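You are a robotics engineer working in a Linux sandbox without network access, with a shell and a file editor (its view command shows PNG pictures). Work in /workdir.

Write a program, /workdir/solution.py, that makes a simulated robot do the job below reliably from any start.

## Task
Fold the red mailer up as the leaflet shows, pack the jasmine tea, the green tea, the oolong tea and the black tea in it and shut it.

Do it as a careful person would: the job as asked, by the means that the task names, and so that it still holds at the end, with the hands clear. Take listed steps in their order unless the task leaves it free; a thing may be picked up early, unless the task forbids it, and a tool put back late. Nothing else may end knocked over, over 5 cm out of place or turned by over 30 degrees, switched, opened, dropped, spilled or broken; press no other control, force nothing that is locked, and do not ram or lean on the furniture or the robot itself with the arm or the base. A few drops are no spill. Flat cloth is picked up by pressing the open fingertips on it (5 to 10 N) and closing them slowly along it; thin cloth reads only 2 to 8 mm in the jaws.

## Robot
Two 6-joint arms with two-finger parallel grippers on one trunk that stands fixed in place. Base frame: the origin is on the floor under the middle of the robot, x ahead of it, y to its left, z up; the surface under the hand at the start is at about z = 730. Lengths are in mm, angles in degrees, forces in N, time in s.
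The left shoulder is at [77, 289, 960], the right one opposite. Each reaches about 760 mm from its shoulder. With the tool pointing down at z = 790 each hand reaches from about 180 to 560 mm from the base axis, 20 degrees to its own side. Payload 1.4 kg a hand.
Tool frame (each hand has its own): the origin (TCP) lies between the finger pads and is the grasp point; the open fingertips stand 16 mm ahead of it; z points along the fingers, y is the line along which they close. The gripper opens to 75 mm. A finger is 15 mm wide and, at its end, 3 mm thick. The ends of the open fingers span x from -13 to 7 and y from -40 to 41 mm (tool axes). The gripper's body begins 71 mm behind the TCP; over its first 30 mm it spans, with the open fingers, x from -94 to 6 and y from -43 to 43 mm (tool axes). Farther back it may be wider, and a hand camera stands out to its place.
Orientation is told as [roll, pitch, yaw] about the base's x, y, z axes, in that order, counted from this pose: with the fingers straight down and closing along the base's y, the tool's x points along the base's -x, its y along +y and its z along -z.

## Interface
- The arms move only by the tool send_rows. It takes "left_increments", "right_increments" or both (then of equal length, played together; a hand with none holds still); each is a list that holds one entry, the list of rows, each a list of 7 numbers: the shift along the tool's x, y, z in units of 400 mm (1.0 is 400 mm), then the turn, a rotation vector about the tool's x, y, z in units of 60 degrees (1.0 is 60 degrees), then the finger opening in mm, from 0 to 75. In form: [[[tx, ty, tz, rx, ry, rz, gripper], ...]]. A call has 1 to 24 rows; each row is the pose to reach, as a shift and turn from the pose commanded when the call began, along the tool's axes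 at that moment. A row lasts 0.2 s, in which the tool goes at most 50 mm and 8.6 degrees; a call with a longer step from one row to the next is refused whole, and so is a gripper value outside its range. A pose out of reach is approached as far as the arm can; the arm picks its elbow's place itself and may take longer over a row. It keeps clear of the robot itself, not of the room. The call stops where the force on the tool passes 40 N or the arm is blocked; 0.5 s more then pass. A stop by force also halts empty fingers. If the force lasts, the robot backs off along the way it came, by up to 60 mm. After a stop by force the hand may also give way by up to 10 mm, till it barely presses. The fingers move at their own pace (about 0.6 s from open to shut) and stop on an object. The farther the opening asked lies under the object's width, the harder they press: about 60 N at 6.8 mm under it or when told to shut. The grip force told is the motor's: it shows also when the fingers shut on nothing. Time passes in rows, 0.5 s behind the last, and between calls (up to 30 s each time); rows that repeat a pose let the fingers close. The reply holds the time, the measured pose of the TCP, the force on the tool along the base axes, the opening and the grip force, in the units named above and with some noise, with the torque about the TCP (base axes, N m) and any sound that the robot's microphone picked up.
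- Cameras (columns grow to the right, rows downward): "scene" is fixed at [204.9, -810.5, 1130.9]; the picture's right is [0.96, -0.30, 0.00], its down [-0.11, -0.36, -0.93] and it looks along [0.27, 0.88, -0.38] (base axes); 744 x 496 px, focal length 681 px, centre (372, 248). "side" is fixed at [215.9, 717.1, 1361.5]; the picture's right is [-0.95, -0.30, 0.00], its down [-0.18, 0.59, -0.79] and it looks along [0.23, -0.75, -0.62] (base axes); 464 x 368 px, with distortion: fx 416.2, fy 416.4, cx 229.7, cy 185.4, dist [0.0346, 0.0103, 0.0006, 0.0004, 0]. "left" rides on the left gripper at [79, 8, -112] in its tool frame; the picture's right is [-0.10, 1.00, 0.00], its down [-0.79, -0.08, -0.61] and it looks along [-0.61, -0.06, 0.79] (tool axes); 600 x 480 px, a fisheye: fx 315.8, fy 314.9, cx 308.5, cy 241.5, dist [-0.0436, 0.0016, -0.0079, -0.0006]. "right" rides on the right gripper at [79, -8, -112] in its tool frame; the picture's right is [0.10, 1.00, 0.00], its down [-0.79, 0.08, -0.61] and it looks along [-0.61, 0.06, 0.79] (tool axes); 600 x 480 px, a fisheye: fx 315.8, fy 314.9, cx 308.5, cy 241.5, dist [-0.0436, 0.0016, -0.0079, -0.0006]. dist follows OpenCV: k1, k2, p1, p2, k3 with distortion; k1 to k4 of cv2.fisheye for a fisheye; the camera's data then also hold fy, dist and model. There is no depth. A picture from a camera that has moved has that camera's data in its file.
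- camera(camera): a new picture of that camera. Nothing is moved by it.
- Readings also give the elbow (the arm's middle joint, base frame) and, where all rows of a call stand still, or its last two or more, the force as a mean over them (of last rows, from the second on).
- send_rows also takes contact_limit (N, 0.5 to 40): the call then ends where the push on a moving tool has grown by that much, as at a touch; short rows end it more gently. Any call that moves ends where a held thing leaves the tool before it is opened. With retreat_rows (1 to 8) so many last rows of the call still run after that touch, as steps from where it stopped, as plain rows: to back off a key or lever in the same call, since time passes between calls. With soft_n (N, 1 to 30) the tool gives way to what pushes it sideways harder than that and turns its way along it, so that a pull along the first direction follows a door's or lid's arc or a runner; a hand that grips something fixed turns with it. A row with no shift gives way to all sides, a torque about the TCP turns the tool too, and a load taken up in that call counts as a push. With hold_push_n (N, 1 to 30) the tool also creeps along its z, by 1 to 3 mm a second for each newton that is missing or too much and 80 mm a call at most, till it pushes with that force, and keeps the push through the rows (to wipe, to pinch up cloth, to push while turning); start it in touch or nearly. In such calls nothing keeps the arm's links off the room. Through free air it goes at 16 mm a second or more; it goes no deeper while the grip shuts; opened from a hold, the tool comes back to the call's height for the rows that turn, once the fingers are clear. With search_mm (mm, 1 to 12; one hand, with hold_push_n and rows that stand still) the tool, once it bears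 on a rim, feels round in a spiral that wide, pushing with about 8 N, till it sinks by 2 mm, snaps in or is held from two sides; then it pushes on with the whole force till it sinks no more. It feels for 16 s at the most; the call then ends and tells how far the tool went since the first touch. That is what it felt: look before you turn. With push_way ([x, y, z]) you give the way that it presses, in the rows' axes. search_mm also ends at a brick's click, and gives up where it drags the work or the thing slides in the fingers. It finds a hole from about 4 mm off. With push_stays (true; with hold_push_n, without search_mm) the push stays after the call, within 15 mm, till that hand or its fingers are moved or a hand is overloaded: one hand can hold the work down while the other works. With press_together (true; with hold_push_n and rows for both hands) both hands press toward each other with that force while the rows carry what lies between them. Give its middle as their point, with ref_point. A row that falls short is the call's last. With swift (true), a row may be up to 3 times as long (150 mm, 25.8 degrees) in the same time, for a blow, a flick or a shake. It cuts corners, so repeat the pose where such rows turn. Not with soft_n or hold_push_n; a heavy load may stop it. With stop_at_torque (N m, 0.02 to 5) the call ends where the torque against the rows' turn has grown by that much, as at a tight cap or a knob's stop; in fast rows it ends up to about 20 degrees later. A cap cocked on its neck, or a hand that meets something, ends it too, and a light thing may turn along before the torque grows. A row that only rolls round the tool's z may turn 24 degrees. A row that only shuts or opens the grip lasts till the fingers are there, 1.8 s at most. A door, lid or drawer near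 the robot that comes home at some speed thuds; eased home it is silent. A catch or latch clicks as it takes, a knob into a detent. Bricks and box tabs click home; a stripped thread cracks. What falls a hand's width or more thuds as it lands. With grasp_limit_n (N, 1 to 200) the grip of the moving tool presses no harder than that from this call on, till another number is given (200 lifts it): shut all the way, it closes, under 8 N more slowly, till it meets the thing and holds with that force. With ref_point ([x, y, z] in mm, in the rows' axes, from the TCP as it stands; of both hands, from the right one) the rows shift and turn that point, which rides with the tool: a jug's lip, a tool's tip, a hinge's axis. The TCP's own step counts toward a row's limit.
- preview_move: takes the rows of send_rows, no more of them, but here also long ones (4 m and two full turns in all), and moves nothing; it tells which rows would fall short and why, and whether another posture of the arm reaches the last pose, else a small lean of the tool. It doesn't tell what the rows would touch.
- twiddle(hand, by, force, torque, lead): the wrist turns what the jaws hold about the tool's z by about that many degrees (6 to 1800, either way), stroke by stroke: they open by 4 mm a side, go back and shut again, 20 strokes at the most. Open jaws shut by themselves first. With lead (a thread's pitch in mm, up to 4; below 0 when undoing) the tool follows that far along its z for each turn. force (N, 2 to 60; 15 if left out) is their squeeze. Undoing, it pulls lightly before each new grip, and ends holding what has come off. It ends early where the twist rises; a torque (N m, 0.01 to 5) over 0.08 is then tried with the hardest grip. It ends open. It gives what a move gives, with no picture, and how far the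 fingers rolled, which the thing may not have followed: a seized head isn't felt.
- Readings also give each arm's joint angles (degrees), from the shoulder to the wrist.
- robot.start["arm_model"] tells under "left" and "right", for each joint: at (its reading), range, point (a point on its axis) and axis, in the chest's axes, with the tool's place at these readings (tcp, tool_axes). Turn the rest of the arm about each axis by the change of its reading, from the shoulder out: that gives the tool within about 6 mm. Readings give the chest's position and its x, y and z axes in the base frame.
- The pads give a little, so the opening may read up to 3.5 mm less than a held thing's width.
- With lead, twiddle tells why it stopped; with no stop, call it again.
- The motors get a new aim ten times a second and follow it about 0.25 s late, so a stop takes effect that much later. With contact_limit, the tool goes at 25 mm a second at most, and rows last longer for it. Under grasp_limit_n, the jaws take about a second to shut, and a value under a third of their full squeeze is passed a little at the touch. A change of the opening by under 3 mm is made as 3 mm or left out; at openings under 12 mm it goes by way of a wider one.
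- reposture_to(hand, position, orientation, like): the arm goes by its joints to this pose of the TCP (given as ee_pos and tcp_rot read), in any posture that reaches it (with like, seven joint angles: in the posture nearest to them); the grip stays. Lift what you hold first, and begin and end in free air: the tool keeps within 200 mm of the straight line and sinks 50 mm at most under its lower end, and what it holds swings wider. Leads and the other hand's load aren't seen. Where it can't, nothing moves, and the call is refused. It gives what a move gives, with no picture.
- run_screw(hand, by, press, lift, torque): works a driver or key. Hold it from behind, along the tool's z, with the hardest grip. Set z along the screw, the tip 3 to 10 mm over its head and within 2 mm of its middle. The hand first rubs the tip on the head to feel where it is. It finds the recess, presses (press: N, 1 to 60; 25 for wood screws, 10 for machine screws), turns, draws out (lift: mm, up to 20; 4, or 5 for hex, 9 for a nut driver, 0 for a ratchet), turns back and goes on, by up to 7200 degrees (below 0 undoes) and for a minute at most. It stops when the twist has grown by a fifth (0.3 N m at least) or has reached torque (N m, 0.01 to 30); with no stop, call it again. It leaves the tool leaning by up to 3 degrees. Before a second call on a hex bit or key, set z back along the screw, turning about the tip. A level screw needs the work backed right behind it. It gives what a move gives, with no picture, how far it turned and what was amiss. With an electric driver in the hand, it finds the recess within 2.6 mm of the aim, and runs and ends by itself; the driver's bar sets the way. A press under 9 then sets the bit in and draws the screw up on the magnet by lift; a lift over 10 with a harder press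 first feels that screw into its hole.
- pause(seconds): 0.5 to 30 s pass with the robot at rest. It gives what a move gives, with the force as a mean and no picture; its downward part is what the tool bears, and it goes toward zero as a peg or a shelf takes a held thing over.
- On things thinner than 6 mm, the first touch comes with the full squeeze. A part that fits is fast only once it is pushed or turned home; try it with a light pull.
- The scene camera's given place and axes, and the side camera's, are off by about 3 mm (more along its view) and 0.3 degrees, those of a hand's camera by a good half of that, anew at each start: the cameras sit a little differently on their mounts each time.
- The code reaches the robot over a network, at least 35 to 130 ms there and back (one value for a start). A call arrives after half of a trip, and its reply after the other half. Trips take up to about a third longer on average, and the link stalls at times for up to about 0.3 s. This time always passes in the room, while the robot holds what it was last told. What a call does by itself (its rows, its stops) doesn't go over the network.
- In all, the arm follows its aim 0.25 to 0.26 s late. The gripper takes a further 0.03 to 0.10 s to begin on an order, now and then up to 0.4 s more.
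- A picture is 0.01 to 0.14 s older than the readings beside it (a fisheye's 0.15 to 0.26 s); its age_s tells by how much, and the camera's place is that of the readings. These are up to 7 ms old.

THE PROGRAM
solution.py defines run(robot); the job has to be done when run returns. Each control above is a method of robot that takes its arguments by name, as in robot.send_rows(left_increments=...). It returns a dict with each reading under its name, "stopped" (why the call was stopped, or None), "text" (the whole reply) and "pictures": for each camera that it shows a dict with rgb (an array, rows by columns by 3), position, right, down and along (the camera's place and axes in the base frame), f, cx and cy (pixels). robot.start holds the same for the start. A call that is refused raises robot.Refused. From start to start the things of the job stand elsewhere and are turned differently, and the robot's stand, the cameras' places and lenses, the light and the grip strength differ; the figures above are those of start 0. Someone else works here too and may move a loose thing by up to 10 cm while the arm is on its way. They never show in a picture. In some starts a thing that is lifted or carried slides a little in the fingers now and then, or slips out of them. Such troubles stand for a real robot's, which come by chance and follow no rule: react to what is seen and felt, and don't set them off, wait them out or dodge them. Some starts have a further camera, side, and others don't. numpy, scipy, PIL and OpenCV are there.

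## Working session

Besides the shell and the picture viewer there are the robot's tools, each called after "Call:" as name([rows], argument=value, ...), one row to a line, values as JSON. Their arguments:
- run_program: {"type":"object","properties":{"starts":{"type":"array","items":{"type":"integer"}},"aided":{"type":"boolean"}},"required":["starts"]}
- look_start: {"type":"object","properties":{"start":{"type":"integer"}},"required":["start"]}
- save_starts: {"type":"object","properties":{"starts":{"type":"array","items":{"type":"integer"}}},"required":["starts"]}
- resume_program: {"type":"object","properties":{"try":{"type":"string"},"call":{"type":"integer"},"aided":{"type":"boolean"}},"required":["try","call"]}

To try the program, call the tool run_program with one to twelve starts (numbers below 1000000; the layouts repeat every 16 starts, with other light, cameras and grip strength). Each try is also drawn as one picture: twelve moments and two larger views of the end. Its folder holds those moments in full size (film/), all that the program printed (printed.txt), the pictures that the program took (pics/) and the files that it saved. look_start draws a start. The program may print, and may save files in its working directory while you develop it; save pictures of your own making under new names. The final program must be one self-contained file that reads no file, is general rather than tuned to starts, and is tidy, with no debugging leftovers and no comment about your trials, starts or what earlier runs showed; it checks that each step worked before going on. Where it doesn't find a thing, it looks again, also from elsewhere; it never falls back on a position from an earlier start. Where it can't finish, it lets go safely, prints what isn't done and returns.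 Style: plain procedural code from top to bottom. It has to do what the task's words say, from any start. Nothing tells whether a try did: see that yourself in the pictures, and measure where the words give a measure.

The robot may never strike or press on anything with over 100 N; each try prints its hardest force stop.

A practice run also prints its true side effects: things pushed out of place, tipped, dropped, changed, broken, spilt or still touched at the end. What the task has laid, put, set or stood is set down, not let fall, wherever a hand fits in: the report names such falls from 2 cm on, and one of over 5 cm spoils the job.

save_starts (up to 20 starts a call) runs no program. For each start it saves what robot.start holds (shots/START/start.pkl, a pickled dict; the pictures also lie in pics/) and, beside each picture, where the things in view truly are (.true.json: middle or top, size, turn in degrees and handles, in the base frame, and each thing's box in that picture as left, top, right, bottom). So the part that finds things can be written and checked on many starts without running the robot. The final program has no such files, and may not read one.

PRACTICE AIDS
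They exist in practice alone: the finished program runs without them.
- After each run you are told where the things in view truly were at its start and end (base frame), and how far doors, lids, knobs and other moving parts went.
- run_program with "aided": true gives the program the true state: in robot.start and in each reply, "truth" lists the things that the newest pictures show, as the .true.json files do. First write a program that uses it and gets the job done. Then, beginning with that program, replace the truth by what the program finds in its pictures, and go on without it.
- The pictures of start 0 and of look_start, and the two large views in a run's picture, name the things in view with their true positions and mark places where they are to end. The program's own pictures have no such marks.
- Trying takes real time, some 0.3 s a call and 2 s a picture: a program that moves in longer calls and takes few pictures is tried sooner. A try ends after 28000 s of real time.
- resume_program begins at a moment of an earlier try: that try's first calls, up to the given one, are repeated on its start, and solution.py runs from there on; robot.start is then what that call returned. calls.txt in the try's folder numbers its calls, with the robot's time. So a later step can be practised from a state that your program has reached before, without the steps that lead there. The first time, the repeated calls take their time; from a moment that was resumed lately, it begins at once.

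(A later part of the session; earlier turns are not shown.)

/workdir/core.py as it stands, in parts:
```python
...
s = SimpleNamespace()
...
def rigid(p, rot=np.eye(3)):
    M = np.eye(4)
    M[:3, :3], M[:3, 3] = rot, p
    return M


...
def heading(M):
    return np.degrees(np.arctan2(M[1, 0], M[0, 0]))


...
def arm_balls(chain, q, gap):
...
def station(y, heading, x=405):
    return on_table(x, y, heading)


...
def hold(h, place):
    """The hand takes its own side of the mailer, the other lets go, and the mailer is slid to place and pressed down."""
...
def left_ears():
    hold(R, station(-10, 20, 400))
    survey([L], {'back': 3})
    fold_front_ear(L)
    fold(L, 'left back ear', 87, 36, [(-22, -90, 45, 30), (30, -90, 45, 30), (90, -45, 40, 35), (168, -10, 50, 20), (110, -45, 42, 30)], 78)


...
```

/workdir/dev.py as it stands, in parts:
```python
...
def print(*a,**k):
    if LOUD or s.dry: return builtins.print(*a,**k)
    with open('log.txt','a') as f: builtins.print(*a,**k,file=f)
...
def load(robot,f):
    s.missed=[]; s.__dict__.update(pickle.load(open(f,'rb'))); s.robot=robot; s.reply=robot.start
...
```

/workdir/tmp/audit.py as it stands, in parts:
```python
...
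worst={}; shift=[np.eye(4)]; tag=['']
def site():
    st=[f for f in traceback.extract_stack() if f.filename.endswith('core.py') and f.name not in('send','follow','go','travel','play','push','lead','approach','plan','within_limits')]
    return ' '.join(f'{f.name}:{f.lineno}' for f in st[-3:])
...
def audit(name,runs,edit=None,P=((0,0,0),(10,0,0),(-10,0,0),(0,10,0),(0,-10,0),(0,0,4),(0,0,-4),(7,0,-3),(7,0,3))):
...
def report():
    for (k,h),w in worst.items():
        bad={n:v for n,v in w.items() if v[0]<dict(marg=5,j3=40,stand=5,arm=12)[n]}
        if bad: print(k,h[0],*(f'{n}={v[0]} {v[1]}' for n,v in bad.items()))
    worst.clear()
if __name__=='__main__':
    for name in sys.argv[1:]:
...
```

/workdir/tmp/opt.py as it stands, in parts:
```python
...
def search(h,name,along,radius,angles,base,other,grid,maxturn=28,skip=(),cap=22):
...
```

```bash
cd /workdir/tmp; cat > a5.py <<'EOF'
from audit import *
def send(plans,**kw):
    for h,rows in plans.items():
        a=s.arm[h]; out=[]
        for r in rows:
            f=lambda t:(np.hypot(np.maximum(t[:,0]-170,0),np.maximum(t[:,2]-850,0))-t[:,3])
            b=f(arm_balls(a.true,r.q,r.gap)); t=f(arm_balls(a.read,r.told,r.gap)); c=f(arm_balls(a.read,r.q,r.gap))
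            out.append('%.0f/%.0f/%.0f(%d)'%(b.min(),c.min(),t.min(),t.argmin()-len(t)))
        a.q=a.motors=r.q; a.gap=r.gap
        if min(float(o.split('/')[2].split('(')[0]) for o in out)<30: print(site(),h,*out[-8:],arm_balls(a.read,rows[0].told,r.gap)[np.argmin(t)])
core.send=send
for k,c in ((37,439),):
    load(Rb,'/workdir/runs/117_start%d/c%d.pkl'%(k,c)); print(s.box[:3,3],heading(s.box),s.table)
    core.hold(L,station(30,-15))
load(Rb,'/workdir/runs/117_start37/c400.pkl'); core.left_ears()
import re
for k in (28,29,30,31,32,33,34,35,36,38,39):
    d='/workdir/runs/117_start%d'%k; t=open(d+'/log.txt').read()
    print(k)
    load(Rb,d+'/c%s.pkl'%re.search(r'## left_ears call (\d+)',t)[1]); core.left_ears()
    load(Rb,d+'/c%s.pkl'%re.search(r'## right_ears call (\d+)',t)[1]); core.hold(L,station(30,-15))
EOF
python a5.py | cut -c1-220
```

```text
[413.9 -17.4 728.5] 16.726792992884693 728.5460976425616
hold:1466 take:1182 left 36/36/36(-15) 36/36/37(-15) 22/21/19(-15) 10/7/5(-15) 10/7/7(-15) 10/7/7(-15) 10/7/7(-15) 10/7/7(-15) [244.   93.2 919.3  22. ]
hold:1466 take:1184 left 3/-3/-5(-15) 5/-4/5(-15) 9/-2/7(-15) 13/3/11(-15) 17/7/15(-15) 22/11/19(-15) 22/11/19(-15) 22/11/19(-15) [182.  164.6 867.8  22. ]
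hold:1466 take:1185 grip:985 left 22/11/17(-15) 22/11/17(-15) 22/11/17(-15) [209.2 146.1 830.6  22. ]
hold:1466 take:1186 left 22/11/16(-15) 22/11/16(-15) [207.9 147.3 831.1  22. ]
hold:1471 slide:1454 swing:1203 left 45/35/32(-15) 58/48/45(-15) 71/62/60(-15) 86/76/75(-15) 101/92/90(-15) 116/107/106(-15) 132/123/123(-15) 132/123/123(-15) [211.1 174.2 827.6  22. ]
left_ears:1732 fold_front_ear:1626 sweep:1147 left 114/111/106(-15) 95/91/87(-15) 72/66/60(-14) 41/35/28(-14) 10/3/-4(-14) 10/3/-1(-14) 10/3/-1(-14) 10/3/-1(-14) [ 295.6  167.1 1066.3    8. ]
left_ears:1732 fold_front_ear:1626 sweep:1148 left 10/-3/0(-14) 11/-2/1(-14) 20/7/9(-14) 27/16/19(-14) 34/24/27(-14) 34/24/27(-14) [178.2  34.6 843.4   8. ]
fold_front_ear:1626 sweep:1149 overfold:1134 left 34/24/27(-14) 35/26/30(-14) 36/27/32(-15) 36/27/32(-15) [205.2 126.8 884.2  22. ]
fold_front_ear:1626 sweep:1149 overfold:1134 left 30/20/24(-15) 26/15/19(-15) 24/13/16(-15) 24/13/16(-15) [205.2 145.3 880.1  22. ]
fold_front_ear:1626 sweep:1149 overfold:1134 left 25/13/17(-15) 29/17/21(-15) 32/20/22(-14) 32/20/22(-14) [197.9  67.3 823.6   8. ]
fold_front_ear:1626 sweep:1149 overfold:1134 left 25/19/20(-19) 42/29/35(-12) 53/40/48(-12) 53/40/48(-12) [201.4  26.5 825.    8. ]
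28
left_ears:1732 fold_front_ear:1626 sweep:1147 left 114/111/107(-15) 95/92/88(-15) 72/72/68(-15) 42/45/40(-14) 12/14/11(-14) 12/14/13(-14) 12/14/13(-14) 12/14/13(-14) [ 311.3  167.8 1064.6    8. ]
left_ears:1732 fold_front_ear:1626 sweep:1148 left 11/13/16(-14) 12/14/14(-15) 20/22/25(-15) 29/28/32(-15) 36/35/39(-15) 36/35/39(-15) [194.5 139.9 885.7  22. ]
hold:1466 take:1182 left 66/68/67(-15) 50/52/52(-15) 34/37/37(-15) 19/22/22(-15) 19/22/23(-15) 19/22/23(-15) 19/22/23(-15) 19/22/23(-15) [ 225.8  243.  1051.1   22. ]
hold:1466 take:1184 left 12/16/15(-15) 13/18/28(-15) 16/21/31(-15) 20/25/35(-15) 24/29/38(-15) 28/33/42(-15) 28/33/42(-15) 28/33/42(-15) [205.8 207.7 867.5  22. ]
29
left_ears:1732 fold_front_ear:1626 sweep:1147 left 115/109/104(-15) 95/90/85(-15) 72/68/62(-14) 41/36/30(-14) 10/3/-1(-14) 10/3/1(-14) 10/3/1(-14) 10/3/1(-14) [ 300.   167.3 1065.3    8. ]
left_ears:1732 fold_front_ear:1626 sweep:1148 left 10/1/4(-14) 11/2/5(-14) 20/11/13(-14) 28/18/21(-15) 34/24/26(-15) 34/24/26(-15) [178.4 134.5 886.8  22. ]
fold_front_ear:1626 sweep:1149 overfold:1134 left 34/24/26(-15) 35/25/30(-15) 36/26/31(-15) 36/26/31(-15) [205.5 123.1 882.1  22. ]
fold_front_ear:1626 sweep:1149 overfold:1134 left 30/20/24(-15) 26/15/19(-15) 24/13/16(-15) 24/13/16(-15) [205.4 142.1 878.9  22. ]
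fold_front_ear:1626 sweep:1149 overfold:1134 left 25/13/16(-15) 29/17/20(-15) 32/21/23(-15) 32/21/23(-15) [207.8 173.4 856.1  22. ]
fold_front_ear:1626 sweep:1149 overfold:1134 left 25/20/22(-19) 42/34/39(-12) 53/45/52(-12) 53/45/52(-12) [205.7  24.3 828.2   8. ]
hold:1466 take:1182 left 67/62/62(-15) 51/46/46(-15) 35/31/31(-15) 20/15/15(-15) 20/15/17(-15) 20/15/17(-15) 20/15/17(-15) 20/15/17(-15) [ 212.5  239.6 1053.4   22. ]
hold:1466 take:1184 left 14/9/8(-15) 16/11/20(-15) 19/14/24(-15) 23/18/27(-15) 27/22/31(-15) 31/26/35(-15) 31/26/35(-15) 31/26/35(-15) [198.5 207.6 866.3  22. ]
30
left_ears:1732 fold_front_ear:1626 sweep:1147 left 113/114/110(-15) 94/96/91(-15) 72/71/66(-14) 41/41/36(-14) 11/11/8(-14) 11/11/10(-14) 11/11/10(-14) 11/11/10(-14) [ 304.   170.2 1059.9    8. ]
left_ears:1732 fold_front_ear:1626 sweep:1148 left 10/11/14(-14) 12/12/14(-14) 20/20/23(-14) 29/29/32(-14) 35/37/40(-14) 35/37/40(-14) [191.6  43.6 841.    8. ]
fold_front_ear:1626 sweep:1149 overfold:1134 left 28/31/35(-14) 32/32/34(-18) 26/26/26(-18) 26/26/26(-18) [214.9  72.6 913.8  31. ]
hold:1466 take:1182 left 68/65/64(-15) 52/49/49(-15) 37/34/34(-15) 23/20/20(-15) 23/20/21(-15) 23/20/21(-15) 23/20/21(-15) 23/20/21(-15) [ 220.5  246.2 1051.9   22. ]
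hold:1466 take:1184 left 18/16/16(-15) 20/19/29(-15) 24/23/32(-15) 28/27/36(-15) 32/31/40(-15) 36/35/44(-15) 36/35/44(-15) 36/35/44(-15) [207.4 208.1 860.7  22. ]
31
left_ears:1732 fold_front_ear:1626 sweep:1147 left 114/114/109(-15) 95/95/90(-15) 72/74/69(-14) 41/43/38(-14) 10/12/9(-14) 10/12/11(-14) 10/12/11(-14) 10/12/11(-14) [ 308.5  170.3 1062.4    8. ]
left_ears:1732 fold_front_ear:1626 sweep:1148 left 10/12/15(-14) 11/13/15(-15) 20/22/24(-14) 28/28/31(-15) 35/34/37(-15) 35/34/37(-15) [189.6 138.8 890.1  22. ]
fold_front_ear:1626 sweep:1149 overfold:1134 left 31/30/34(-15) 27/26/30(-15) 25/24/27(-15) 25/24/27(-15) [216.8 148.5 881.2  22. ]
fold_front_ear:1626 sweep:1149 overfold:1134 left 25/24/28(-15) 29/28/31(-15) 33/33/36(-18) 33/33/36(-18) [224.   63.2 919.   31. ]
fold_front_ear:1626 sweep:1149 overfold:1134 left 26/28/27(-18) 42/44/51(-12) 53/54/63(-12) 53/54/63(-12) [213.9  29.1 823.    8. ]
hold:1466 take:1182 left 64/66/65(-15) 48/50/50(-15) 32/34/34(-15) 17/19/19(-15) 17/19/21(-15) 17/19/21(-15) 17/19/21(-15) 17/19/21(-15) [ 220.   241.6 1054.8   22. ]
hold:1466 take:1184 left 10/12/12(-15) 12/14/23(-15) 15/17/27(-15) 19/21/30(-15) 23/25/34(-15) 27/29/38(-15) 27/29/38(-15) 27/29/38(-15) [201.4 205.8 868.6  22. ]
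32
left_ears:1732 fold_front_ear:1626 sweep:1147 left 114/118/113(-15) 95/99/94(-15) 72/74/68(-14) 42/43/38(-14) 11/13/10(-14) 11/13/12(-14) 11/13/12(-14) 11/13/12(-14) [ 305.6  173.  1061.2    8. ]
left_ears:1732 fold_front_ear:1626 sweep:1148 left 9/12/15(-14) 11/13/15(-14) 19/22/24(-14) 28/30/34(-14) 36/39/42(-15) 36/39/42(-15) [191.5 145.5 895.5  22. ]
fold_front_ear:1626 sweep:1149 overfold:1134 left 27/28/28(-18) 42/44/52(-12) 53/53/62(-14) 53/53/62(-14) [216.4 108.7 788.6   8. ]
hold:1466 take:1182 left 66/69/69(-15) 50/53/53(-15) 34/37/37(-15) 19/22/22(-15) 19/22/23(-15) 19/22/23(-15) 19/22/23(-15) 19/22/23(-15) [ 216.6  243.8 1060.    22. ]
hold:1466 take:1184 left 12/14/13(-15) 13/14/23(-15) 16/16/25(-15) 20/19/29(-15) 24/23/32(-15) 28/27/36(-15) 28/27/36(-15) 28/27/36(-15) [200.  211.6 874.   22. ]
33
left_ears:1732 fold_front_ear:1626 sweep:1147 left 115/114/109(-15) 97/95/89(-15) 73/75/70(-15) 43/47/41(-14) 12/16/12(-14) 12/16/14(-14) 12/16/14(-14) 12/16/14(-14) [ 312.6  171.  1064.4    8. ]
left_ears:1732 fold_front_ear:1626 sweep:1148 left 10/14/17(-14) 11/15/13(-15) 20/21/23(-15) 28/26/29(-15) 37/32/36(-15) 37/32/36(-15) [187.8 138.5 889.9  22. ]
fold_front_ear:1626 sweep:1149 overfold:1134 left 33/28/32(-15) 28/23/27(-15) 26/21/25(-15) 26/21/25(-15) [215.1 149.3 879.3  22. ]
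fold_front_ear:1626 sweep:1149 overfold:1134 left 26/23/26(-15) 29/26/30(-15) 33/32/35(-15) 33/32/35(-15) [217.7 180.9 852.5  22. ]
hold:1466 take:1182 left 66/72/72(-15) 50/56/56(-15) 34/41/41(-15) 19/26/26(-15) 19/26/27(-15) 19/26/27(-15) 19/26/27(-15) 19/26/27(-15) [ 221.6  238.6 1057.6   22. ]
hold:1466 take:1184 left 11/18/16(-15) 12/18/26(-15) 14/19/28(-15) 18/22/31(-15) 22/26/35(-15) 26/30/39(-15) 26/30/39(-15) 26/30/39(-15) [202.6 205.3 876.8  22. ]
34
left_ears:1732 fold_front_ear:1626 sweep:1147 left 114/113/108(-15) 96/95/90(-15) 72/72/66(-14) 42/42/36(-14) 11/11/8(-14) 11/11/10(-14) 11/11/10(-14) 11/11/10(-14) [ 307.1  171.  1058.4    8. ]
left_ears:1732 fold_front_ear:1626 sweep:1148 left 10/10/13(-14) 11/12/14(-14) 20/20/23(-14) 28/29/31(-15) 36/35/37(-15) 36/35/37(-15) [188.4 142.5 892.4  22. ]
fold_front_ear:1626 sweep:1149 overfold:1134 left 32/30/34(-15) 27/25/29(-15) 25/23/26(-15) 25/23/26(-15) [215.  150.7 883.7  22. ]
fold_front_ear:1626 sweep:1149 overfold:1134 left 25/23/26(-15) 29/26/29(-15) 33/31/33(-15) 33/31/33(-15) [217.1 182.7 859.   22. ]
fold_front_ear:1626 sweep:1149 overfold:1134 left 27/26/26(-18) 42/43/50(-12) 53/52/61(-14) 53/52/61(-14) [215.1 102.9 794.3   8. ]
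hold:1466 take:1182 left 67/65/65(-15) 51/50/49(-15) 35/34/34(-15) 20/19/19(-15) 20/19/21(-15) 20/19/21(-15) 20/19/21(-15) 20/19/21(-15) [ 218.6  241.6 1053.4   22. ]
hold:1466 take:1184 left 13/12/11(-15) 14/14/23(-15) 17/17/26(-15) 21/21/30(-15) 25/25/34(-15) 29/29/37(-15) 29/29/37(-15) 29/29/37(-15) [201.4 204.1 868.6  22. ]
35
left_ears:1732 fold_front_ear:1626 sweep:1147 left 115/110/105(-15) 95/90/85(-15) 72/70/65(-15) 41/40/34(-14) 10/8/3(-14) 10/8/5(-14) 10/8/5(-14) 10/8/5(-14) [ 305.6  166.6 1066.1    8. ]
left_ears:1732 fold_front_ear:1626 sweep:1148 left 10/5/9(-14) 11/7/7(-15) 20/14/16(-15) 28/19/22(-15) 34/25/28(-15) 34/25/28(-15) [180.6 133.2 886.4  22. ]
fold_front_ear:1626 sweep:1149 overfold:1134 left 34/25/27(-15) 35/26/31(-15) 37/27/32(-15) 37/27/32(-15) [207.8 122.1 881.5  22. ]
fold_front_ear:1626 sweep:1149 overfold:1134 left 31/21/25(-15) 27/16/20(-15) 25/14/18(-15) 25/14/18(-15) [207.9 141.5 877.7  22. ]
fold_front_ear:1626 sweep:1149 overfold:1134 left 25/16/19(-15) 29/19/23(-15) 33/24/26(-15) 33/24/26(-15) [210.5 172.9 853.6  22. ]
fold_front_ear:1626 sweep:1149 overfold:1134 left 25/25/25(-18) 42/39/45(-12) 53/49/57(-14) 53/49/57(-14) [212.8  93.  798.3   8. ]
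hold:1466 take:1182 left 65/65/65(-15) 49/50/50(-15) 34/34/34(-15) 18/19/19(-15) 18/19/20(-15) 18/19/20(-15) 18/19/20(-15) 18/19/20(-15) [ 217.3  235.9 1054.    22. ]
hold:1466 take:1184 left 13/13/12(-15) 15/15/24(-15) 18/18/27(-15) 22/22/31(-15) 26/26/35(-15) 30/30/38(-15) 30/30/38(-15) 30/30/38(-15) [202.2 198.4 867.7  22. ]
36
left_ears:1732 fold_front_ear:1626 sweep:1147 left 115/114/110(-15) 96/96/91(-15) 72/68/62(-14) 42/38/32(-14) 10/7/3(-14) 10/7/5(-14) 10/7/5(-14) 10/7/5(-14) [ 298.9  172.5 1059.1    8. ]
left_ears:1732 fold_front_ear:1626 sweep:1148 left 9/5/8(-14) 11/6/8(-14) 20/15/17(-14) 28/23/26(-14) 35/32/34(-14) 35/32/34(-14) [185.6  44.7 842.3   8. ]
fold_front_ear:1626 sweep:1149 overfold:1134 left 32/30/32(-14) 27/25/29(-15) 25/22/26(-15) 25/22/26(-15) [215.1 157.2 883.5  22. ]
fold_front_ear:1626 sweep:1149 overfold:1134 left 26/23/26(-15) 29/25/29(-14) 33/27/31(-18) 33/27/31(-18) [221.6  69.3 914.9  31. ]
fold_front_ear:1626 sweep:1149 overfold:1134 left 26/23/22(-18) 42/36/42(-12) 53/46/54(-12) 53/46/54(-12) [205.4  37.9 815.9   8. ]
hold:1466 take:1182 left 68/64/63(-15) 53/48/47(-15) 38/32/32(-15) 23/17/17(-15) 23/17/18(-15) 23/17/18(-15) 23/17/18(-15) 23/17/18(-15) [ 212.3  246.5 1055.3   22. ]
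hold:1466 take:1184 left 17/9/8(-15) 18/10/19(-15) 22/12/22(-15) 26/16/25(-15) 30/20/29(-15) 34/24/33(-15) 34/24/33(-15) 34/24/33(-15) [197.  213.3 869.5  22. ]
hold:1466 take:1186 left 34/24/29(-15) 34/24/29(-15) [221.2 196.4 831.7  22. ]
38
left_ears:1732 fold_front_ear:1626 sweep:1147 left 114/118/113(-15) 95/99/93(-14) 72/70/64(-14) 41/40/34(-14) 10/9/5(-14) 10/9/8(-14) 10/9/8(-14) 10/9/8(-14) [ 299.4  171.3 1057.6    8. ]
left_ears:1732 fold_front_ear:1626 sweep:1148 left 10/7/10(-14) 11/8/11(-14) 20/17/19(-14) 28/26/29(-14) 35/34/37(-14) 35/34/37(-14) [188.3  42.7 843.3   8. ]
fold_front_ear:1626 sweep:1149 overfold:1134 left 26/24/23(-18) 42/39/45(-12) 53/49/57(-12) 53/49/57(-12) [211.6  34.9 814.8   8. ]
hold:1466 take:1182 left 67/62/61(-15) 51/46/45(-15) 36/30/30(-15) 21/15/15(-15) 21/15/16(-15) 21/15/16(-15) 21/15/16(-15) 21/15/16(-15) [ 214.   246.2 1054.8   22. ]
hold:1466 take:1184 left 14/8/7(-15) 16/10/20(-15) 19/14/23(-15) 23/18/27(-15) 27/22/31(-15) 31/26/34(-15) 31/26/34(-15) 31/26/34(-15) [198.5 208.2 864.7  22. ]
39
left_ears:1732 fold_front_ear:1626 sweep:1147 left 105/102/97(-15) 88/85/81(-15) 68/65/59(-14) 41/38/33(-14) 16/11/8(-14) 16/11/10(-14) 16/11/10(-14) 16/11/10(-14) [ 301.7  170.5 1063.9    8. ]
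left_ears:1732 fold_front_ear:1626 sweep:1148 left 15/10/13(-14) 17/11/14(-14) 24/18/21(-14) 31/26/29(-15) 37/31/34(-15) 37/31/34(-15) [190.2 156.  889.7  22. ]
fold_front_ear:1626 sweep:1149 overfold:1134 left 37/31/34(-15) 30/25/29(-15) 27/20/24(-15) 27/20/24(-15) [214.1 137.  883.8  22. ]
fold_front_ear:1626 sweep:1149 overfold:1134 left 26/19/23(-15) 29/22/25(-15) 33/27/29(-15) 33/27/29(-15) [213.2 171.7 861.3  22. ]
fold_front_ear:1626 sweep:1149 overfold:1134 left 27/24/24(-18) 43/37/43(-12) 54/48/55(-12) 54/48/55(-12) [209.3  25.8 824.8   8. ]
hold:1466 take:1182 left 65/62/61(-15) 49/46/45(-15) 33/30/30(-15) 18/14/14(-15) 18/14/16(-15) 18/14/16(-15) 18/14/16(-15) 18/14/16(-15) [ 215.1  240.3 1053.5   22. ]
hold:1466 take:1184 left 11/7/6(-15) 12/8/18(-15) 15/11/21(-15) 19/15/25(-15) 23/19/28(-15) 27/23/32(-15) 27/23/32(-15) 27/23/32(-15) [196.1 203.9 867.4  22. ]
hold:1466 take:1186 left 27/23/28(-15) 27/23/28(-15) [220.3 185.4 829.5  22. ]
```

```bash
cd /workdir/tmp; cat > a6.py <<'EOF'
from audit import *
import audit as A
def rep(stand=24,marg=8,j3=50):
    for (k,h),w in worst.items():
        bad={n:v for n,v in w.items() if v[0]<dict(marg=marg,j3=j3,stand=stand,arm=14)[n]}
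        if bad: print('  ',k,h[0],*(f'{n}={v[0]} {v[1]}' for n,v in bad.items()))
    worst.clear()
if __name__=='__main__':
  runs=['/workdir/runs/117_start34']
  for n in sys.argv[1:]:
    print(n); audit(n,runs,P=((0,0,0),)); rep()
EOF
python a6.py raise_back raise_front left_ears right_ears left_wall right_wall fold_flaps fold_last_wing shut
```

```text
raise_back
raise_front
   raise_front:1600 wrench:1064 l stand=23 34(0,0,0)
   raise_front:1603 l stand=7 34(0,0,0)
   raise_front:1604 l stand=20 34(0,0,0)
left_ears
   left_ears:1732 fold_front_ear:1626 sweep:1147 l stand=8 34(0,0,0)
   left_ears:1732 fold_front_ear:1626 sweep:1148 l stand=13 34(0,0,0)
right_ears
   right_ears:1738 hold:1466 take:1182 l stand=19 34(0,0,0)
   right_ears:1738 hold:1466 take:1184 l stand=11 34(0,0,0)
   right_ears:1741 fold_front_ear:1626 sweep:1147 r stand=11 34(0,0,0)
   right_ears:1741 fold_front_ear:1626 sweep:1148 r stand=9 34(0,0,0)
left_wall
right_wall
   right_wall:1781 sweep:1149 overfold:1134 l stand=22 34(0,0,0)
fold_flaps
   leave_at:1791 hold:1472 anchor:1211 r stand=21 34(0,0,0)
fold_last_wing
shut
   shut:1902 tuck_in:1883 l j3=41 34(0,0,0)
```

```bash
cd /workdir/tmp; cat > a7.py <<'EOF'
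from a6 import *
_st=core.station
runs=['/workdir/runs/117_start34']
for n in ('raise_front','left_ears','right_ears'):
  for dx in (0,14,26):
    core.station=lambda y,hd,x=405: _st(y,hd,x+dx)
    def ed(): s.box=rigid([0,13,0])@s.box if False else s.box
    print(n,dx); audit(n,runs,P=((0,0,0),)); rep(24,14,66)
EOF
python a7.py; grep -h -A2 "## left_ears\|## right_ears\|## raise_front" ../runs/117_start3[0-6]/log.txt | grep "swung\|##" | cut -c1-100
```

```text
raise_front 0
   raise_front:1600 wrench:1064 l stand=23 34(0,0,0)
   raise_front:1603 l stand=7 34(0,0,0)
   raise_front:1604 l stand=20 34(0,0,0)
raise_front 14
   raise_front:1603 l stand=21 34(0,0,0)
raise_front 26
left_ears 0
   left_ears:1732 fold_front_ear:1626 sweep:1147 l stand=8 34(0,0,0)
   left_ears:1732 fold_front_ear:1626 sweep:1148 l stand=13 34(0,0,0)
left_ears 14
   left_ears:1732 fold_front_ear:1626 sweep:1147 l stand=22 34(0,0,0)
left_ears 26
right_ears 0
   right_ears:1738 hold:1466 take:1182 l stand=19 34(0,0,0)
   right_ears:1738 hold:1466 take:1184 l stand=11 34(0,0,0)
   right_ears:1741 fold_front_ear:1626 sweep:1147 r stand=11 34(0,0,0)
   right_ears:1741 fold_front_ear:1626 sweep:1148 r stand=9 34(0,0,0)
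right_ears 14
   right_ears:1738 hold:1466 take:1182 l stand=22 34(0,0,0)
   right_ears:1738 hold:1466 take:1184 l stand=15 34(0,0,0)
   right_ears:1741 fold_front_ear:1626 sweep:1148 r stand=21 34(0,0,0)
right_ears 26
   right_ears:1738 hold:1466 take:1184 l stand=17 34(0,0,0)
## raise_front call 208 t 309.5 real 421
swung r [  -3.2 -172.7   23.8] g 1.8 33.8 F [4.0, -2.4, 0.5]  T 407 33 9  ri=58 rfe=1 back=66 lid=1 
## left_ears call 303 t 456.9 real 609
swung r [  -9.8 -171.4   24.5] g 1.8 34.5 F [-5.7, 1.9, 3.4]  T 409 -7 19  front=90 ri=57 rfe=-32 ba
## right_ears call 356 t 531.6 real 720
swung r [ -10.7 -174.2   25.5] g 1.8 34.4 F [3.7, -3.0, 0.1]  T 415 -6 10  front=79 li=56 ri=58 rfe=
## raise_front call 223 t 337.7 real 437
swung r [  -1.7 -172.6   23.5] g 1.8 34.2 F [4.3, -2.2, 1.5]  T 409 33 10  ri=58 rfe=1 back=67 lid=1
## left_ears call 282 t 422.8 real 561
swung r [  -4.4 -167.1   22. ] g 1.8 34.1 F [-6.0, 1.5, 2.4]  T 408 -4 18  ri=57 rfe=-36 back=64 fro
## right_ears call 321 t 477.5 real 643
swung r [  -0.9 -173.2   23.4] g 1.8 33.9 F [4.6, -2.9, 1.8]  T 411 1 9  ri=58 rfe=-33 li=56 back=51
## raise_front call 222 t 328.0 real 420
swung r [  -1.4 -171.8   24.1] g 1.7 36.7 F [4.2, -2.9, 2.3]  T 400 37 10  front=1 back=67 rfe=1 lw=
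## left_ears call 278 t 408.2 real 539
swung r [  -1.5 -166.2   23.1] g 1.7 37.2 F [-5.1, 2.1, 4.0]  T 399 0 19  front=91 back=64 rfe=-37 l
## right_ears call 317 t 462.4 real 622
swung r [  -2.5 -172.9   24.6] g 1.7 36.6 F [5.4, -2.1, 1.0]  T 400 7 10  li=56 front=81 back=50 rfe
## raise_front call 204 t 304.2 real 404
swung r [   0.9 -173.7   24.8] g 1.8 35.5 F [4.6, -2.8, 3.7]  T 410 33 10  ri=58 rbe=-1 rfe=1 back=6
## left_ears call 260 t 394.4 real 541
swung r [  -3.5 -166.8   23.8] g 1.8 35.9 F [-5.2, 2.2, 4.4]  T 406 -4 19  ri=57 rbe=-1 rfe=-37 fron
## right_ears call 299 t 449.4 real 621
swung r [   0.4 -174.9   25.3] g 1.8 35.3 F [5.7, -3.3, 2.6]  T 411 0 9  li=56 ri=58 rbe=-1 rfe=-33 
## raise_front call 210 t 317.2 real 418
swung r [  -2.7 -173.    23.1] g 1.6 51.7 F [3.3, -1.4, 0.2]  T 403 34 10  rfe=1 ri=58 back=66 lw=14
## left_ears call 266 t 397.3 real 536
swung r [  -1.  -168.9   21.8] g 1.6 52.6 F [-5.6, 1.4, 3.8]  T 405 -4 19  rfe=-35 ri=58 front=90 ba
## right_ears call 305 t 451.4 real 618
swung r [  -1.6 -173.2   23.2] g 1.6 51.6 F [5.5, -1.1, 1.3]  T 407 2 10  rfe=-32 ri=58 front=81 bac
## raise_front call 248 t 367.5 real 477
swung r [ -16.  -172.3   24.3] g 1.6 52.2 F [3.9, -1.0, 0.4]  T 404 31 10  ri=58 rfe=1 back=62 lw=24
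## left_ears call 304 t 450.4 real 604
swung r [ -13.5 -173.1   23.8] g 1.6 53.0 F [-4.2, 1.4, 4.0]  T 409 -13 18  ri=58 rfe=-35 front=91 b
## right_ears call 343 t 505.4 real 686
swung r [ -13.6 -173.6   24.6] g 1.6 52.4 F [3.7, -1.9, -0.2]  T 407 -9 9  ri=58 li=56 rfe=-33 front
## raise_front call 202 t 306.3 real 400
swung r [   0.9 -172.9   23.8] g 1.8 33.8 F [4.5, -1.8, 1.5]  T 399 33 10  rbe=-1 ri=58 back=67 rfe=
## left_ears call 258 t 390.8 real 522
swung r [  -0.8 -167.6   23.4] g 1.8 33.9 F [-5.5, 1.7, 3.4]  T 398 -4 18  rbe=-1 ri=57 back=63 rfe=
## right_ears call 297 t 447.8 real 609
swung r [  -0.8 -172.9   24.4] g 1.8 34.0 F [5.5, -2.4, 1.0]  T 404 3 9  li=55 rbe=-1 ri=58 back=50 
```

```bash
cd /workdir; grep -h " sv .* [lr]fe [0-9-]*/" runs/11[67]_start*/log.txt | grep -v "tuck\| -3[0-9]/" | awk '{$1="";$2="";$3=""; print}' | sed -E 's/\[.*\] -?[0-9.]+//' | cut -c1-90 | sort -k5 | awk '{printf "%s |", $0; if (NR%2==0) print ""}'; echo; grep -h "  sv " runs/11[67]_start*/log.txt | grep -o "q 0\.[0-9]*" | sort | uniq -c | head -22 | tr '\n' ' '; echo; grep "  sv .* q 0.[456]\|  sv .* q 0.7[0-3]" runs/117_start*/log.txt | cut -c10-170
```

```text
    moved 3 0 q 0.63 4s front 87/1? back 66/15? lid 3/1 lo 1/-2? lw 10/10 rfe -15/1 |    moved 4 1 q 0.67 2s rfe -15/0 |
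    moved 18 2 q 0.69 5s front 75/114? lfe 89/5 |    moved 8 1 q 0.70 4s front 38/1 rfe -15/0 |
    moved 1 0 q 0.71 2s lw 24/23 rfe -15/0 |    moved 1 0 q 0.72 0s lo 29/0? rfe -15/0 |
    moved 3 0 q 0.73 0s front 76/81? lfe 81/90 |    moved 1 0 q 0.75 0s front 72/71? rfe 90/90 |
    moved 5 0 q 0.76 0s front 73/74? rfe 88/88 |    moved 3 1 q 0.79 1s front 81/81? lfe 91/90 |
    moved 15 3 q 0.80 1s front 88/114? lfe 41/4 |    moved 2 0 q 0.82 1s front 5/1 back 65/66 lfe 7/0 rfe -14/1 |
    moved 2 0 q 0.82 1s front 71/70? rfe 90/89 |    moved 1 0 q 0.83 1s front 72/71? rfe 91/89 |
    moved 2 0 q 0.84 1s lfe 89/5 li 58/56 |    moved 3 0 q 0.85 1s front 72/70? rfe 89/89 |
    moved 1 0 q 0.85 1s front 73/73? rfe 91/89 |    moved 3 0 q 0.86 0s front 72/73? lbe 102/88 rfe 93/92 |
    moved 1 0 q 0.86 1s front 81/81? lfe 89/88 |    moved 1 0 q 0.87 0s front 71/72? rfe 93/90 |
    moved 2 0 q 0.87 1s front 71/71? rfe 92/91 |    moved 8 2 q 0.88 1s front 76/76? lfe 82/82 |
    moved 7 0 q 0.89 1s back 43/43? lfe 89/5 lbe 97/89 |    moved 2 0 q 0.89 1s front 72/70? rfe 91/89 |
    moved 1 0 q 0.89 1s front 79/79? lfe 90/88 |    moved 2 0 q 0.89 1s front 80/80? lfe 89/88 |
    moved 1 0 q 0.89 1s front 80/81? lfe 88/88 |    moved 2 0 q 0.89 1s front 80/81? lfe 93/90 |
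    moved 1 0 q 0.89 1s front 81/81? lfe 89/88 |    moved 2 0 q 0.90 1s front 60/58? rfe 91/90 |
    moved 1 0 q 0.90 1s front 72/70? rfe 90/90 |    moved 20 1 q 0.90 1s front 76/78? lfe 83/91 |
    moved 2 0 q 0.90 1s front 80/80? lfe 90/90 |    moved 1 0 q 0.91 1s front 71/71? rfe 90/88 |
    moved 1 0 q 0.91 1s front 71/72? rfe 90/89 |    moved 1 0 q 0.91 1s front 72/71? rfe 88/87 |
    moved 1 0 q 0.91 1s front 72/71? rfe 90/90 |    moved 1 0 q 0.91 1s front 73/72? rfe 91/91 |
    moved 18 2 q 0.91 1s front 77/79? lfe 89/94 |    moved 2 0 q 0.91 1s front 79/79? lfe 89/90 |
    moved 3 0 q 0.91 1s front 80/80? lfe 91/89 |    moved 2 0 q 0.91 1s front 80/80? lfe 91/90 |
    moved 2 0 q 0.92 0s front 80/80? lfe 91/89 |    moved 1 0 q 0.92 1s front 72/71? rfe 92/89 |
    moved 1 0 q 0.92 1s front 80/81? lfe 90/89 |    moved 2 0 q 0.93 1s front 71/70? rfe 90/89 |
    moved 1 0 q 0.93 1s front 72/72? rfe 90/88 |    moved 1 0 q 0.93 1s front 80/81? lfe 89/89 |
    moved 1 0 q 0.93 1s lfe 43/5 li 57/56 |    moved 5 1 q 0.94 1s back 50/52 rfe -1/-1? |
    moved 2 0 q 0.94 1s front 71/71? rfe 91/90 |    moved 1 0 q 0.94 1s front 80/80? lfe 89/88 |
    moved 1 0 q 0.95 1s front 79/80? lfe 92/89 |    moved 1 0 q 0.95 1s lfe 43/5 li 57/56 |
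    moved 2 0 q 0.95 1s lfe 43/5 li 57/56 |    moved 0 0 q 0.96 0s lfe 3/0 |

      1 q 0.51       1 q 0.54       1 q 0.60       2 q 0.61       1 q 0.62       3 q 0.63       1 q 0.64       1 q 0.66       1 q 0.67       2 q 0.68       9 q 0.69       5 q 0.70       3 q 0.71       9 q 0.72       9 q 0.73       6 q 0.74      10 q 0.75      14 q 0.76      14 q 0.77       9 q 0.78      13 q 0.79      16 q 0.80 
start28/log.txt:  sv 282 off [-14.   3.] 0.3 moved 3 0 q 0.51 3s front 11/15
start28/log.txt:  sv 468 off [-17.   2.] 0.4 moved 4 0 q 0.73 0s 
start28/log.txt:  sv 548 off [-15.   4.] -0.4 moved 2 1 q 0.72 1s back 83/90? rbe 93/95
start28/log.txt:  sv 604 off [-7.  7.] -0.1 moved 3 1 q 0.54 2s 
start28/log.txt:  sv 608 off [-16.   5.] -0.2 moved 9 0 q 0.62 3s 
start29/log.txt:  sv 497 off [3. 0.] -0.2 moved 8 1 q 0.73 1s lid 3/-10
start32/log.txt:  sv 624 off [ 3. -4.] -1.1 moved 3 1 q 0.69 3s 
start32/log.txt:  sv 635 off [ 2. -5.] -0.8 moved 2 0 q 0.69 4s 
start33/log.txt:  sv 237 off [-5. -2.] -0.6 moved 3 0 q 0.61 4s front 21/25
start33/log.txt:  sv 250 off [-2.  1.] 0.6 moved 9 1 q 0.60 5s front 76/76
start34/log.txt:  sv 592 off [-2. -2.] 0.0 moved 1 0 q 0.73 0s 
start34/log.txt:  sv 602 off [-3. -4.] 0.6 moved 2 1 q 0.72 3s 
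start36/log.txt:  sv 248 off [11.  0.] 0.3 moved 8 2 q 0.72 1s front 75/76
start37/log.txt:  sv 423 off [10.  4.] 1.5 moved 18 2 q 0.69 5s front 75/114? lfe 89/5
start38/log.txt:  sv 578 off [ 6. -0.] -1.1 moved 2 1 q 0.73 1s 
start38/log.txt:  sv 589 off [ 4. -1.] -0.4 moved 0 0 q 0.72 0s 
start39/log.txt:  sv 643 off [-0.  4.] -1.1 moved 3 2 q 0.72 3s 
```

```bash
cd /workdir; awk '/## packjasmine|## pack jasmine/,/## pack green/' runs/117_start30/log.txt | cut -c1-170; awk '/## shut/,0' runs/117_start36/log.txt | cut -c1-190; awk '/## raise_front/,/## left_ears/' runs/117_start28/log.txt | cut -c1-150;  awk '/## raise_front/,/## left_ears/' runs/117_start30/log.txt | cut -c1-150
```

```text
## pack jasmine tea call 554 t 808.0 real 1175
  sv 558 off [-6. -1.] -0.1 moved 2 0 q 0.85 0s 
took r [ -0.3 -89.1  35.4] g 7.4 41.3 F [-1.0, 0.6, -0.7]  T 410 -26 14  front=89 li=91 rbe=90 rt=89 ro=90 ri=91 rfe=90 back=91
swung r [ -1.5 -92.9  33.4] g 7.4 41.7 F [-3.2, -5.3, 3.6]  T 410 -4 1  front=89 lt=88 li=91 rbe=90 rt=89 ro=90 ri=91 rfe=90 back=91
  sv 572 off [-6. -1.] 0.4 moved 5 0 q 0.89 1s lid -0/-0
plan jasmine tea -17 ('left', 36) T 412 -4 0  front=89 lt=88 rt=88 ro=90 ri=91 rfe=90 back=91
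plan jasmine tea 14 ('left', 15) T 412 -4 0  front=89 lt=88 rt=88 ro=90 ri=91 rfe=90 back=91
close jasmine tea [332. 339.] 99 0.61 2 T 412 -4 0  lfe=90 lo=90 lt=88 li=91 rt=88 ro=90 ri=91 rfe=90 lw=10
tea l [-74.1 344.5   4.2] g 45.1 11.3 F [-1.1, -0.9, 0.7]  T 412 -4 0  lfe=90 lo=90 lt=88 li=91 rt=88 ro=90 ri=91 rfe=90 lw=10
above l [-29.4 203.8  50.4] g 45.1 11.5 F [-3.4, 1.7, -0.3]  T 412 -4 0  lfe=90 front=89 lo=90 lt=88 li=91 rt=88 back=91 lw=10
down l [-25.7 204.1   3.7] g 45.1 11.1 F [0.8, -0.4, 3.5]  T 412 -4 0  lfe=90 front=89 lo=90 lt=88 li=91 rt=88 back=91 lw=10
close jasmine tea [382. 199.] 90 0.79 2 T 412 -4 0  lfe=90 front=89 lo=90 lt=88 li=91 back=91 lw=10
plan jasmine tea 14 ('left', 36) T 412 -4 0  lfe=90 front=89 lo=90 lt=88 li=91 back=91 lw=10
close jasmine tea [383. 199.] 90 0.78 1 T 412 -4 0  lfe=90 front=89 lo=90 lt=88 li=91 rt=88 back=91 lw=10
tea l [-20.7 204.2   4.8] g 45.4 7.9 F [-1.9, 0.3, 1.9]  T 412 -4 0  lfe=90 front=89 lo=90 lt=88 li=91 rt=88 back=91 lw=10
  sv 597 off [-5. -1.] 0.7 moved 1 0 q 0.92 0s 
above l [-15.7  36.6  85.3] g 45.4 7.3 F [-0.4, 0.1, -0.1]  T 412 -4 0  lfe=90 front=89 lo=90 lt=88 li=91 rt=88 ri=91 back=91 lw=10
down l [-1.  30.4  6.3] g 45.4 8.1 F [-2.6, 1.9, 4.7]  T 412 -4 0  lfe=90 front=89 lo=90 lt=88 li=91 rt=88 ro=90 ri=91 rfe=90 back=91
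close jasmine tea [413.5  24.5] 76 0.50 6 T 413 -4 0 4 front=89 lt=88 li=91 rt=88 ri=91 back=90 lid=-1 lw=10
plan jasmine tea 14 ('left', 36) T 413 -4 0 4 front=89 lt=88 li=91 rt=88 ri=91 back=90 lid=-1 lw=10
plan jasmine tea 14 ('left', 36) T 413 -4 0 4 front=89 lt=88 li=91 rt=88 ri=91 back=90 lid=-1 lw=10
close jasmine tea [415.5  23.5] 45 0.32 2 T 414 -4 0  lfe=90 front=89 lo=90 lt=88 li=91 rt=88 ri=91 back=90 lid=-2 lw=10
plan jasmine tea 14 ('left', 36) T 414 -4 0  lfe=90 front=89 lo=90 lt=88 li=91 rt=88 ri=91 back=90 lid=-2 lw=10
close jasmine tea [408.5  26.5] 87 0.69 8 T 414 -4 0  lfe=90 front=89 lo=90 lt=88 li=91 rt=88 back=90 lid=-2 lw=10
plan jasmine tea 14 ('left', 36) T 414 -4 0  lfe=90 front=89 lo=90 lt=88 li=91 rt=88 back=90 lid=-2 lw=10
close jasmine tea [412.5  28.5] 33 0.17 4 T 414 -4 0  lfe=90 front=89 lo=90 lt=88 li=91 rt=88 ri=91 back=90 lid=-2 lw=10
TROUBLE the jasmine tea is not where it was [('pack', 1813), ('move_tea', 1360), ('see_tea', 1345)] T 414 -4 0  lfe=90 front=89 lo=90 lt=88 li=91 rt=88 ri=91 back=90 lid=
  sv 627 off [-4. -0.] -0.3 moved 3 1 q 0.90 2s lid -1/-2 tuck 2/0 lw 10/10 rw 0/0
inside jasmine tea [ 4.9 21.   2. ] 0.51 T 415 -14 -1 4 front=89 lo=90 lt=88 li=91 rt=88 back=90 lid=-3 lw=10
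## pack green tea call 630 t 916.8 real 1276
## shut left call 699 t 1051.4 real 1537
  off 701 left [ 15.3  23.3 -41.5  19.1   1.3 -63.5] [-5.7, 4.3, -2.1] []
  sv 705 off [9. 4.] 0.3 moved 2 0 q 0.88 1s 
rammed l [ 30.2   0.2 143.3] g 54.2 0.0 F [-7.7, 7.0, -0.4]  T 381 7 -9  lt=88 li=91 rt=82 ri=97 ro=90 back=90 rw=90 lw=94 tuck=136
pinched l [ 47.6  -0.2 147.8] g 33.5 1.1 F [6.9, -5.1, 1.6]  T 382 7 -9  lt=88 li=91 rt=82 ri=97 back=89 rw=90 lw=94 front=90 tuck=138
carried [ 21.8  -0.  139.4] l [ 22.    0.9 134.4] g 28.8 1.1 F [5.8, -5.3, 1.7]  T 382 7 -9  lt=88 li=91 rt=82 ri=97 back=91 rw=90 lid=14 lw=94 front=90 tuck=142
carried [ -1.8  -0.  121.5] l [  1.    0.8 122.5] g 25.1 1.7 F [4.8, -4.2, 1.5]  T 381 7 -9  lt=88 li=91 rt=82 ri=97 back=91 rw=90 lid=30 lw=94 front=90 tuck=142
carried [-17.5  -0.   96.6] l [-19.9   1.3  95.3] g 25.9 1.7 F [-0.5, 0.8, 5.4]  T 381 7 -9  lt=88 li=91 rt=82 ri=97 back=91 rw=90 lid=54 lw=94 front=90 tuck=138
carried [-22.8  -0.   75.7] l [-26.1   2.6  70.8] g 26.5 1.2 F [-1.4, -0.1, 4.8]  T 383 7 -10  lt=88 li=91 rt=82 back=91 rw=90 rfe=90 lid=73 lw=94 front=90 tuck=136
opened l [-35.    0.2  72.5] g 48.7 0.4 F [-5.3, 5.5, 1.7]  T 385 6 -9  lt=88 li=91 rt=82 back=91 rw=90 rfe=90 lid=78 lw=94 front=90 tuck=100
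pressed l [-12.9   0.1  57.2] g 48.7 0.8 F [3.2, -0.9, 11.4]  T 385 6 -9  lt=88 li=91 rt=82 back=91 rw=90 rfe=90 lid=91 lw=94 front=89 tuck=94
free l [-42.6   4.5 119.4] g 48.6 0.1 F [-0.2, -0.2, -2.7]  T 385 6 -9  lo=90 lt=88 li=91 rt=82 rw=90 rfe=90 lid=67 lw=94 front=89 tuck=104
  sv 723 off [6. 2.] -0.3 moved 2 1 q 0.88 1s lid 68/67 tuck 90/104
TROUBLE the crease of the lid stands at only 68 degrees [('shut', 1897), ('require', 1040)] T 385 6 -9  lo=90 lt=88 li=91 rt=82 ri=97 ro=90 rw=90 lid=67 lw=94 front=89 tuck=104
  sv 738 off [6. 2.] -0.1 moved 0 0 q 0.89 2s lid 68/67 tuck 102/104 lw 90/94 rw 96/90
  sv 742 off [7. 4.] -0.2 moved 2 0 q 0.82 0s 
pressed l [-21.   -0.4  57.1] g 47.9 0.1 F [-0.2, 0.0, 11.9]  T 385 6 -9  lo=90 lt=88 li=91 rt=82 ri=97 ro=90 back=91 rw=90 lid=91 lw=94 front=89 tuck=92
free l [-47.4   1.1 118.4] g 48.0 0.0 F [-0.4, 0.6, -3.2]  T 385 6 -9  lo=90 lt=88 li=91 rt=82 ri=97 ro=90 back=91 rw=90 lid=91 lw=94 front=89 tuck=91
  sv 750 off [5. 3.] -0.2 moved 3 0 q 0.86 1s lid 86/91
END T 385 6 -9  lo=90 lt=88 li=91 rt=82 ri=97 ro=90 back=91 rw=90 lid=91 lw=94 front=89 tuck=91
real 1625 clock 1135.3 calls 752
## raise_front call 246 t 385.9 real 480
swung r [ -11.2 -172.4   27.5] g 1.5 51.3 F [3.3, -1.1, 0.7]  T 417 33 10  lw=12 back=67 rfe=1 lid=1 ri=58
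  sv 253 off [-15.   5.] 0.1 moved 1 0 q 0.95 0s 
top l [-47.7  48.2  -1.5] g 48.3 0.1 F [0.2, -0.5, 16.5]  T 417 33 10  li=57 front=5 rfe=1 ri=58
top l [-51.3  47.3  -2.2] g 6.1 0.0 F [-2.1, -0.1, 17.5]  T 417 33 10  front=4 back=58 rfe=1 ri=58
top l [-55.9  51.8  -1.7] g 54.4 6.1 F [-3.6, -0.3, 19.1]  T 417 33 10  li=57 front=43 rfe=1 ri=58
  sv 282 off [-14.   3.] 0.3 moved 3 0 q 0.51 3s front 11/15
TROUBLE the crease of the front stands at only 11 degrees [('raise_front', 1598), ('wrench', 1086), ('require', 1040)] T 417 33 10  li=57 front=15 rfe
  sv 302 off [-16.   4.] 0.1 moved 3 0 q 0.96 3s front 14/15 back 56/57? lid 1/0 tuck 3/0 lfe 1/0 lbe -1/-1 lo 0/1 li 57/57 lw 13/12 rfe 1/1 rbe 1/1 r
  sv 306 off [-16.   4.] 0.2 moved 0 0 q 0.93 1s ri 59/58
took r [ -10.5 -171.3   26.5] g 1.5 51.2 F [1.5, 0.3, 0.5]  T 418 33 10  front=15 lw=12 back=57 rfe=1 ri=58
  sv 315 off [-16.   4.] 0.1 moved 0 0 q 0.95 0s 
top l [-50.8  49.3  -1.9] g 58.0 5.8 F [-4.3, -0.1, 21.2]  T 417 33 10  li=57 front=45 rfe=1 ri=58
top l [-53.6  49.2  -2. ] g 51.9 6.9 F [-2.8, 0.7, 19.8]  T 418 33 10  li=57 front=59 rfe=1 ri=58
top l [-44.   48.4  -2.7] g 24.7 0.0 F [-1.7, 0.5, 19.3]  T 418 32 10  front=105 back=57 rfe=1 ri=58
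  sv 341 off [-16.   5.] -0.1 moved 1 0 q 0.96 1s front 52/52
over l [-22.1  43.2  23.9] g 35.4 1.4 F [-9.4, 3.9, 11.9]  T 418 33 10  lfe=-9 lbe=-1 front=144 back=57 rfe=-9 ri=59
  sv 354 off [-14.   4.] -0.2 moved 2 0 q 0.95 1s front 76/77
forced l [-9.  29.9 15.7] g 0.0 31.0 F [-8.5, -0.4, 23.8]  T 418 32 9  lfe=-49 lbe=-1 front=159 back=57 rfe=-49 ri=59
  sv 364 off [-16.   5.] -0.3 moved 2 0 q 0.96 1s front 90/90 back 56/57 lfe -30/-31 rfe -30/-31
## left_ears call 364 t 568.5 real 720
## raise_front call 208 t 309.5 real 421
swung r [  -3.2 -172.7   23.8] g 1.8 33.8 F [4.0, -2.4, 0.5]  T 407 33 9  ri=58 rfe=1 back=66 lid=1 lw=13
  sv 215 off [-5.  0.] 0.3 moved 2 1 q 0.95 1s 
top l [-54.8  46.7  -0.1] g 19.7 0.2 F [0.5, -0.2, 14.2]  T 408 33 9  front=10 ri=58 rfe=1 back=65
top l [-53.9  47.8  -0.4] g 53.8 13.0 F [-3.2, -0.1, 18.8]  T 409 33 9  front=48 li=56 ri=58 rfe=1
top l [-52.8  47.4   0. ] g 49.0 18.1 F [-4.6, 0.6, 21.0]  T 409 33 9  front=63 li=56 ri=58 rfe=1
  sv 241 off [-4.  4.] -0.4 moved 5 1 q 0.78 1s front 29/29
over l [-20.4  43.8  24.1] g 35.2 1.4 F [-9.5, 3.6, 8.9]  T 414 34 7  lfe=-6 front=142 ri=58 rfe=-6 back=64 lbe=-1
  sv 254 off [ 4. -1.] 0.5 moved 12 1 q 0.75 1s front 68/76
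forced l [-7.4 33.1 -0.9] g 0.0 37.6 F [-9.4, 3.6, 18.1]  T 412 34 8  lfe=-1 front=76 ri=58 rfe=-1 back=63 lbe=-1
  sv 264 off [1. 1.] -0.6 moved 5 0 q 0.88 1s front 69/73 back 62/63 lfe -2/-1 rfe -33/-1
TROUBLE the crease of the front stands at only 69 degrees [('raise_front', 1620), ('require', 1040)] T 411 34 8  lfe=-1 front=73 ri=58 rfe=-1 back=63
  sv 284 off [-4. -0.] -0.1 moved 5 1 q 0.89 4s front 73/73 back 62/63? lid 2/1 tuck 4/0 lfe -0/-1 lbe -2/-1 lo -1/0 li 57/56 lw 13/13 rfe -1/-1 rbe 0
  sv 288 off [-5.  1.] -0.1 moved 2 0 q 0.90 1s ri 58/58
took r [ -10.4 -172.4   26.1] g 1.8 35.5 F [-0.7, -0.1, 0.0]  T 413 33 7  front=73 ri=57 rfe=-1 back=63 lw=13
forced l [-6.2 29.5 15.7] g 0.0 0.1 F [-6.9, 0.0, 23.1]  T 414 33 7  lfe=-51 front=160 ri=58 rfe=-51 back=63 lbe=-1
  sv 303 off [-6. -1.] 0.2 moved 4 1 q 0.94 1s front 90/90 back 61/63 lfe -31/-32 rfe -33/-32
## left_ears call 303 t 456.9 real 609
```

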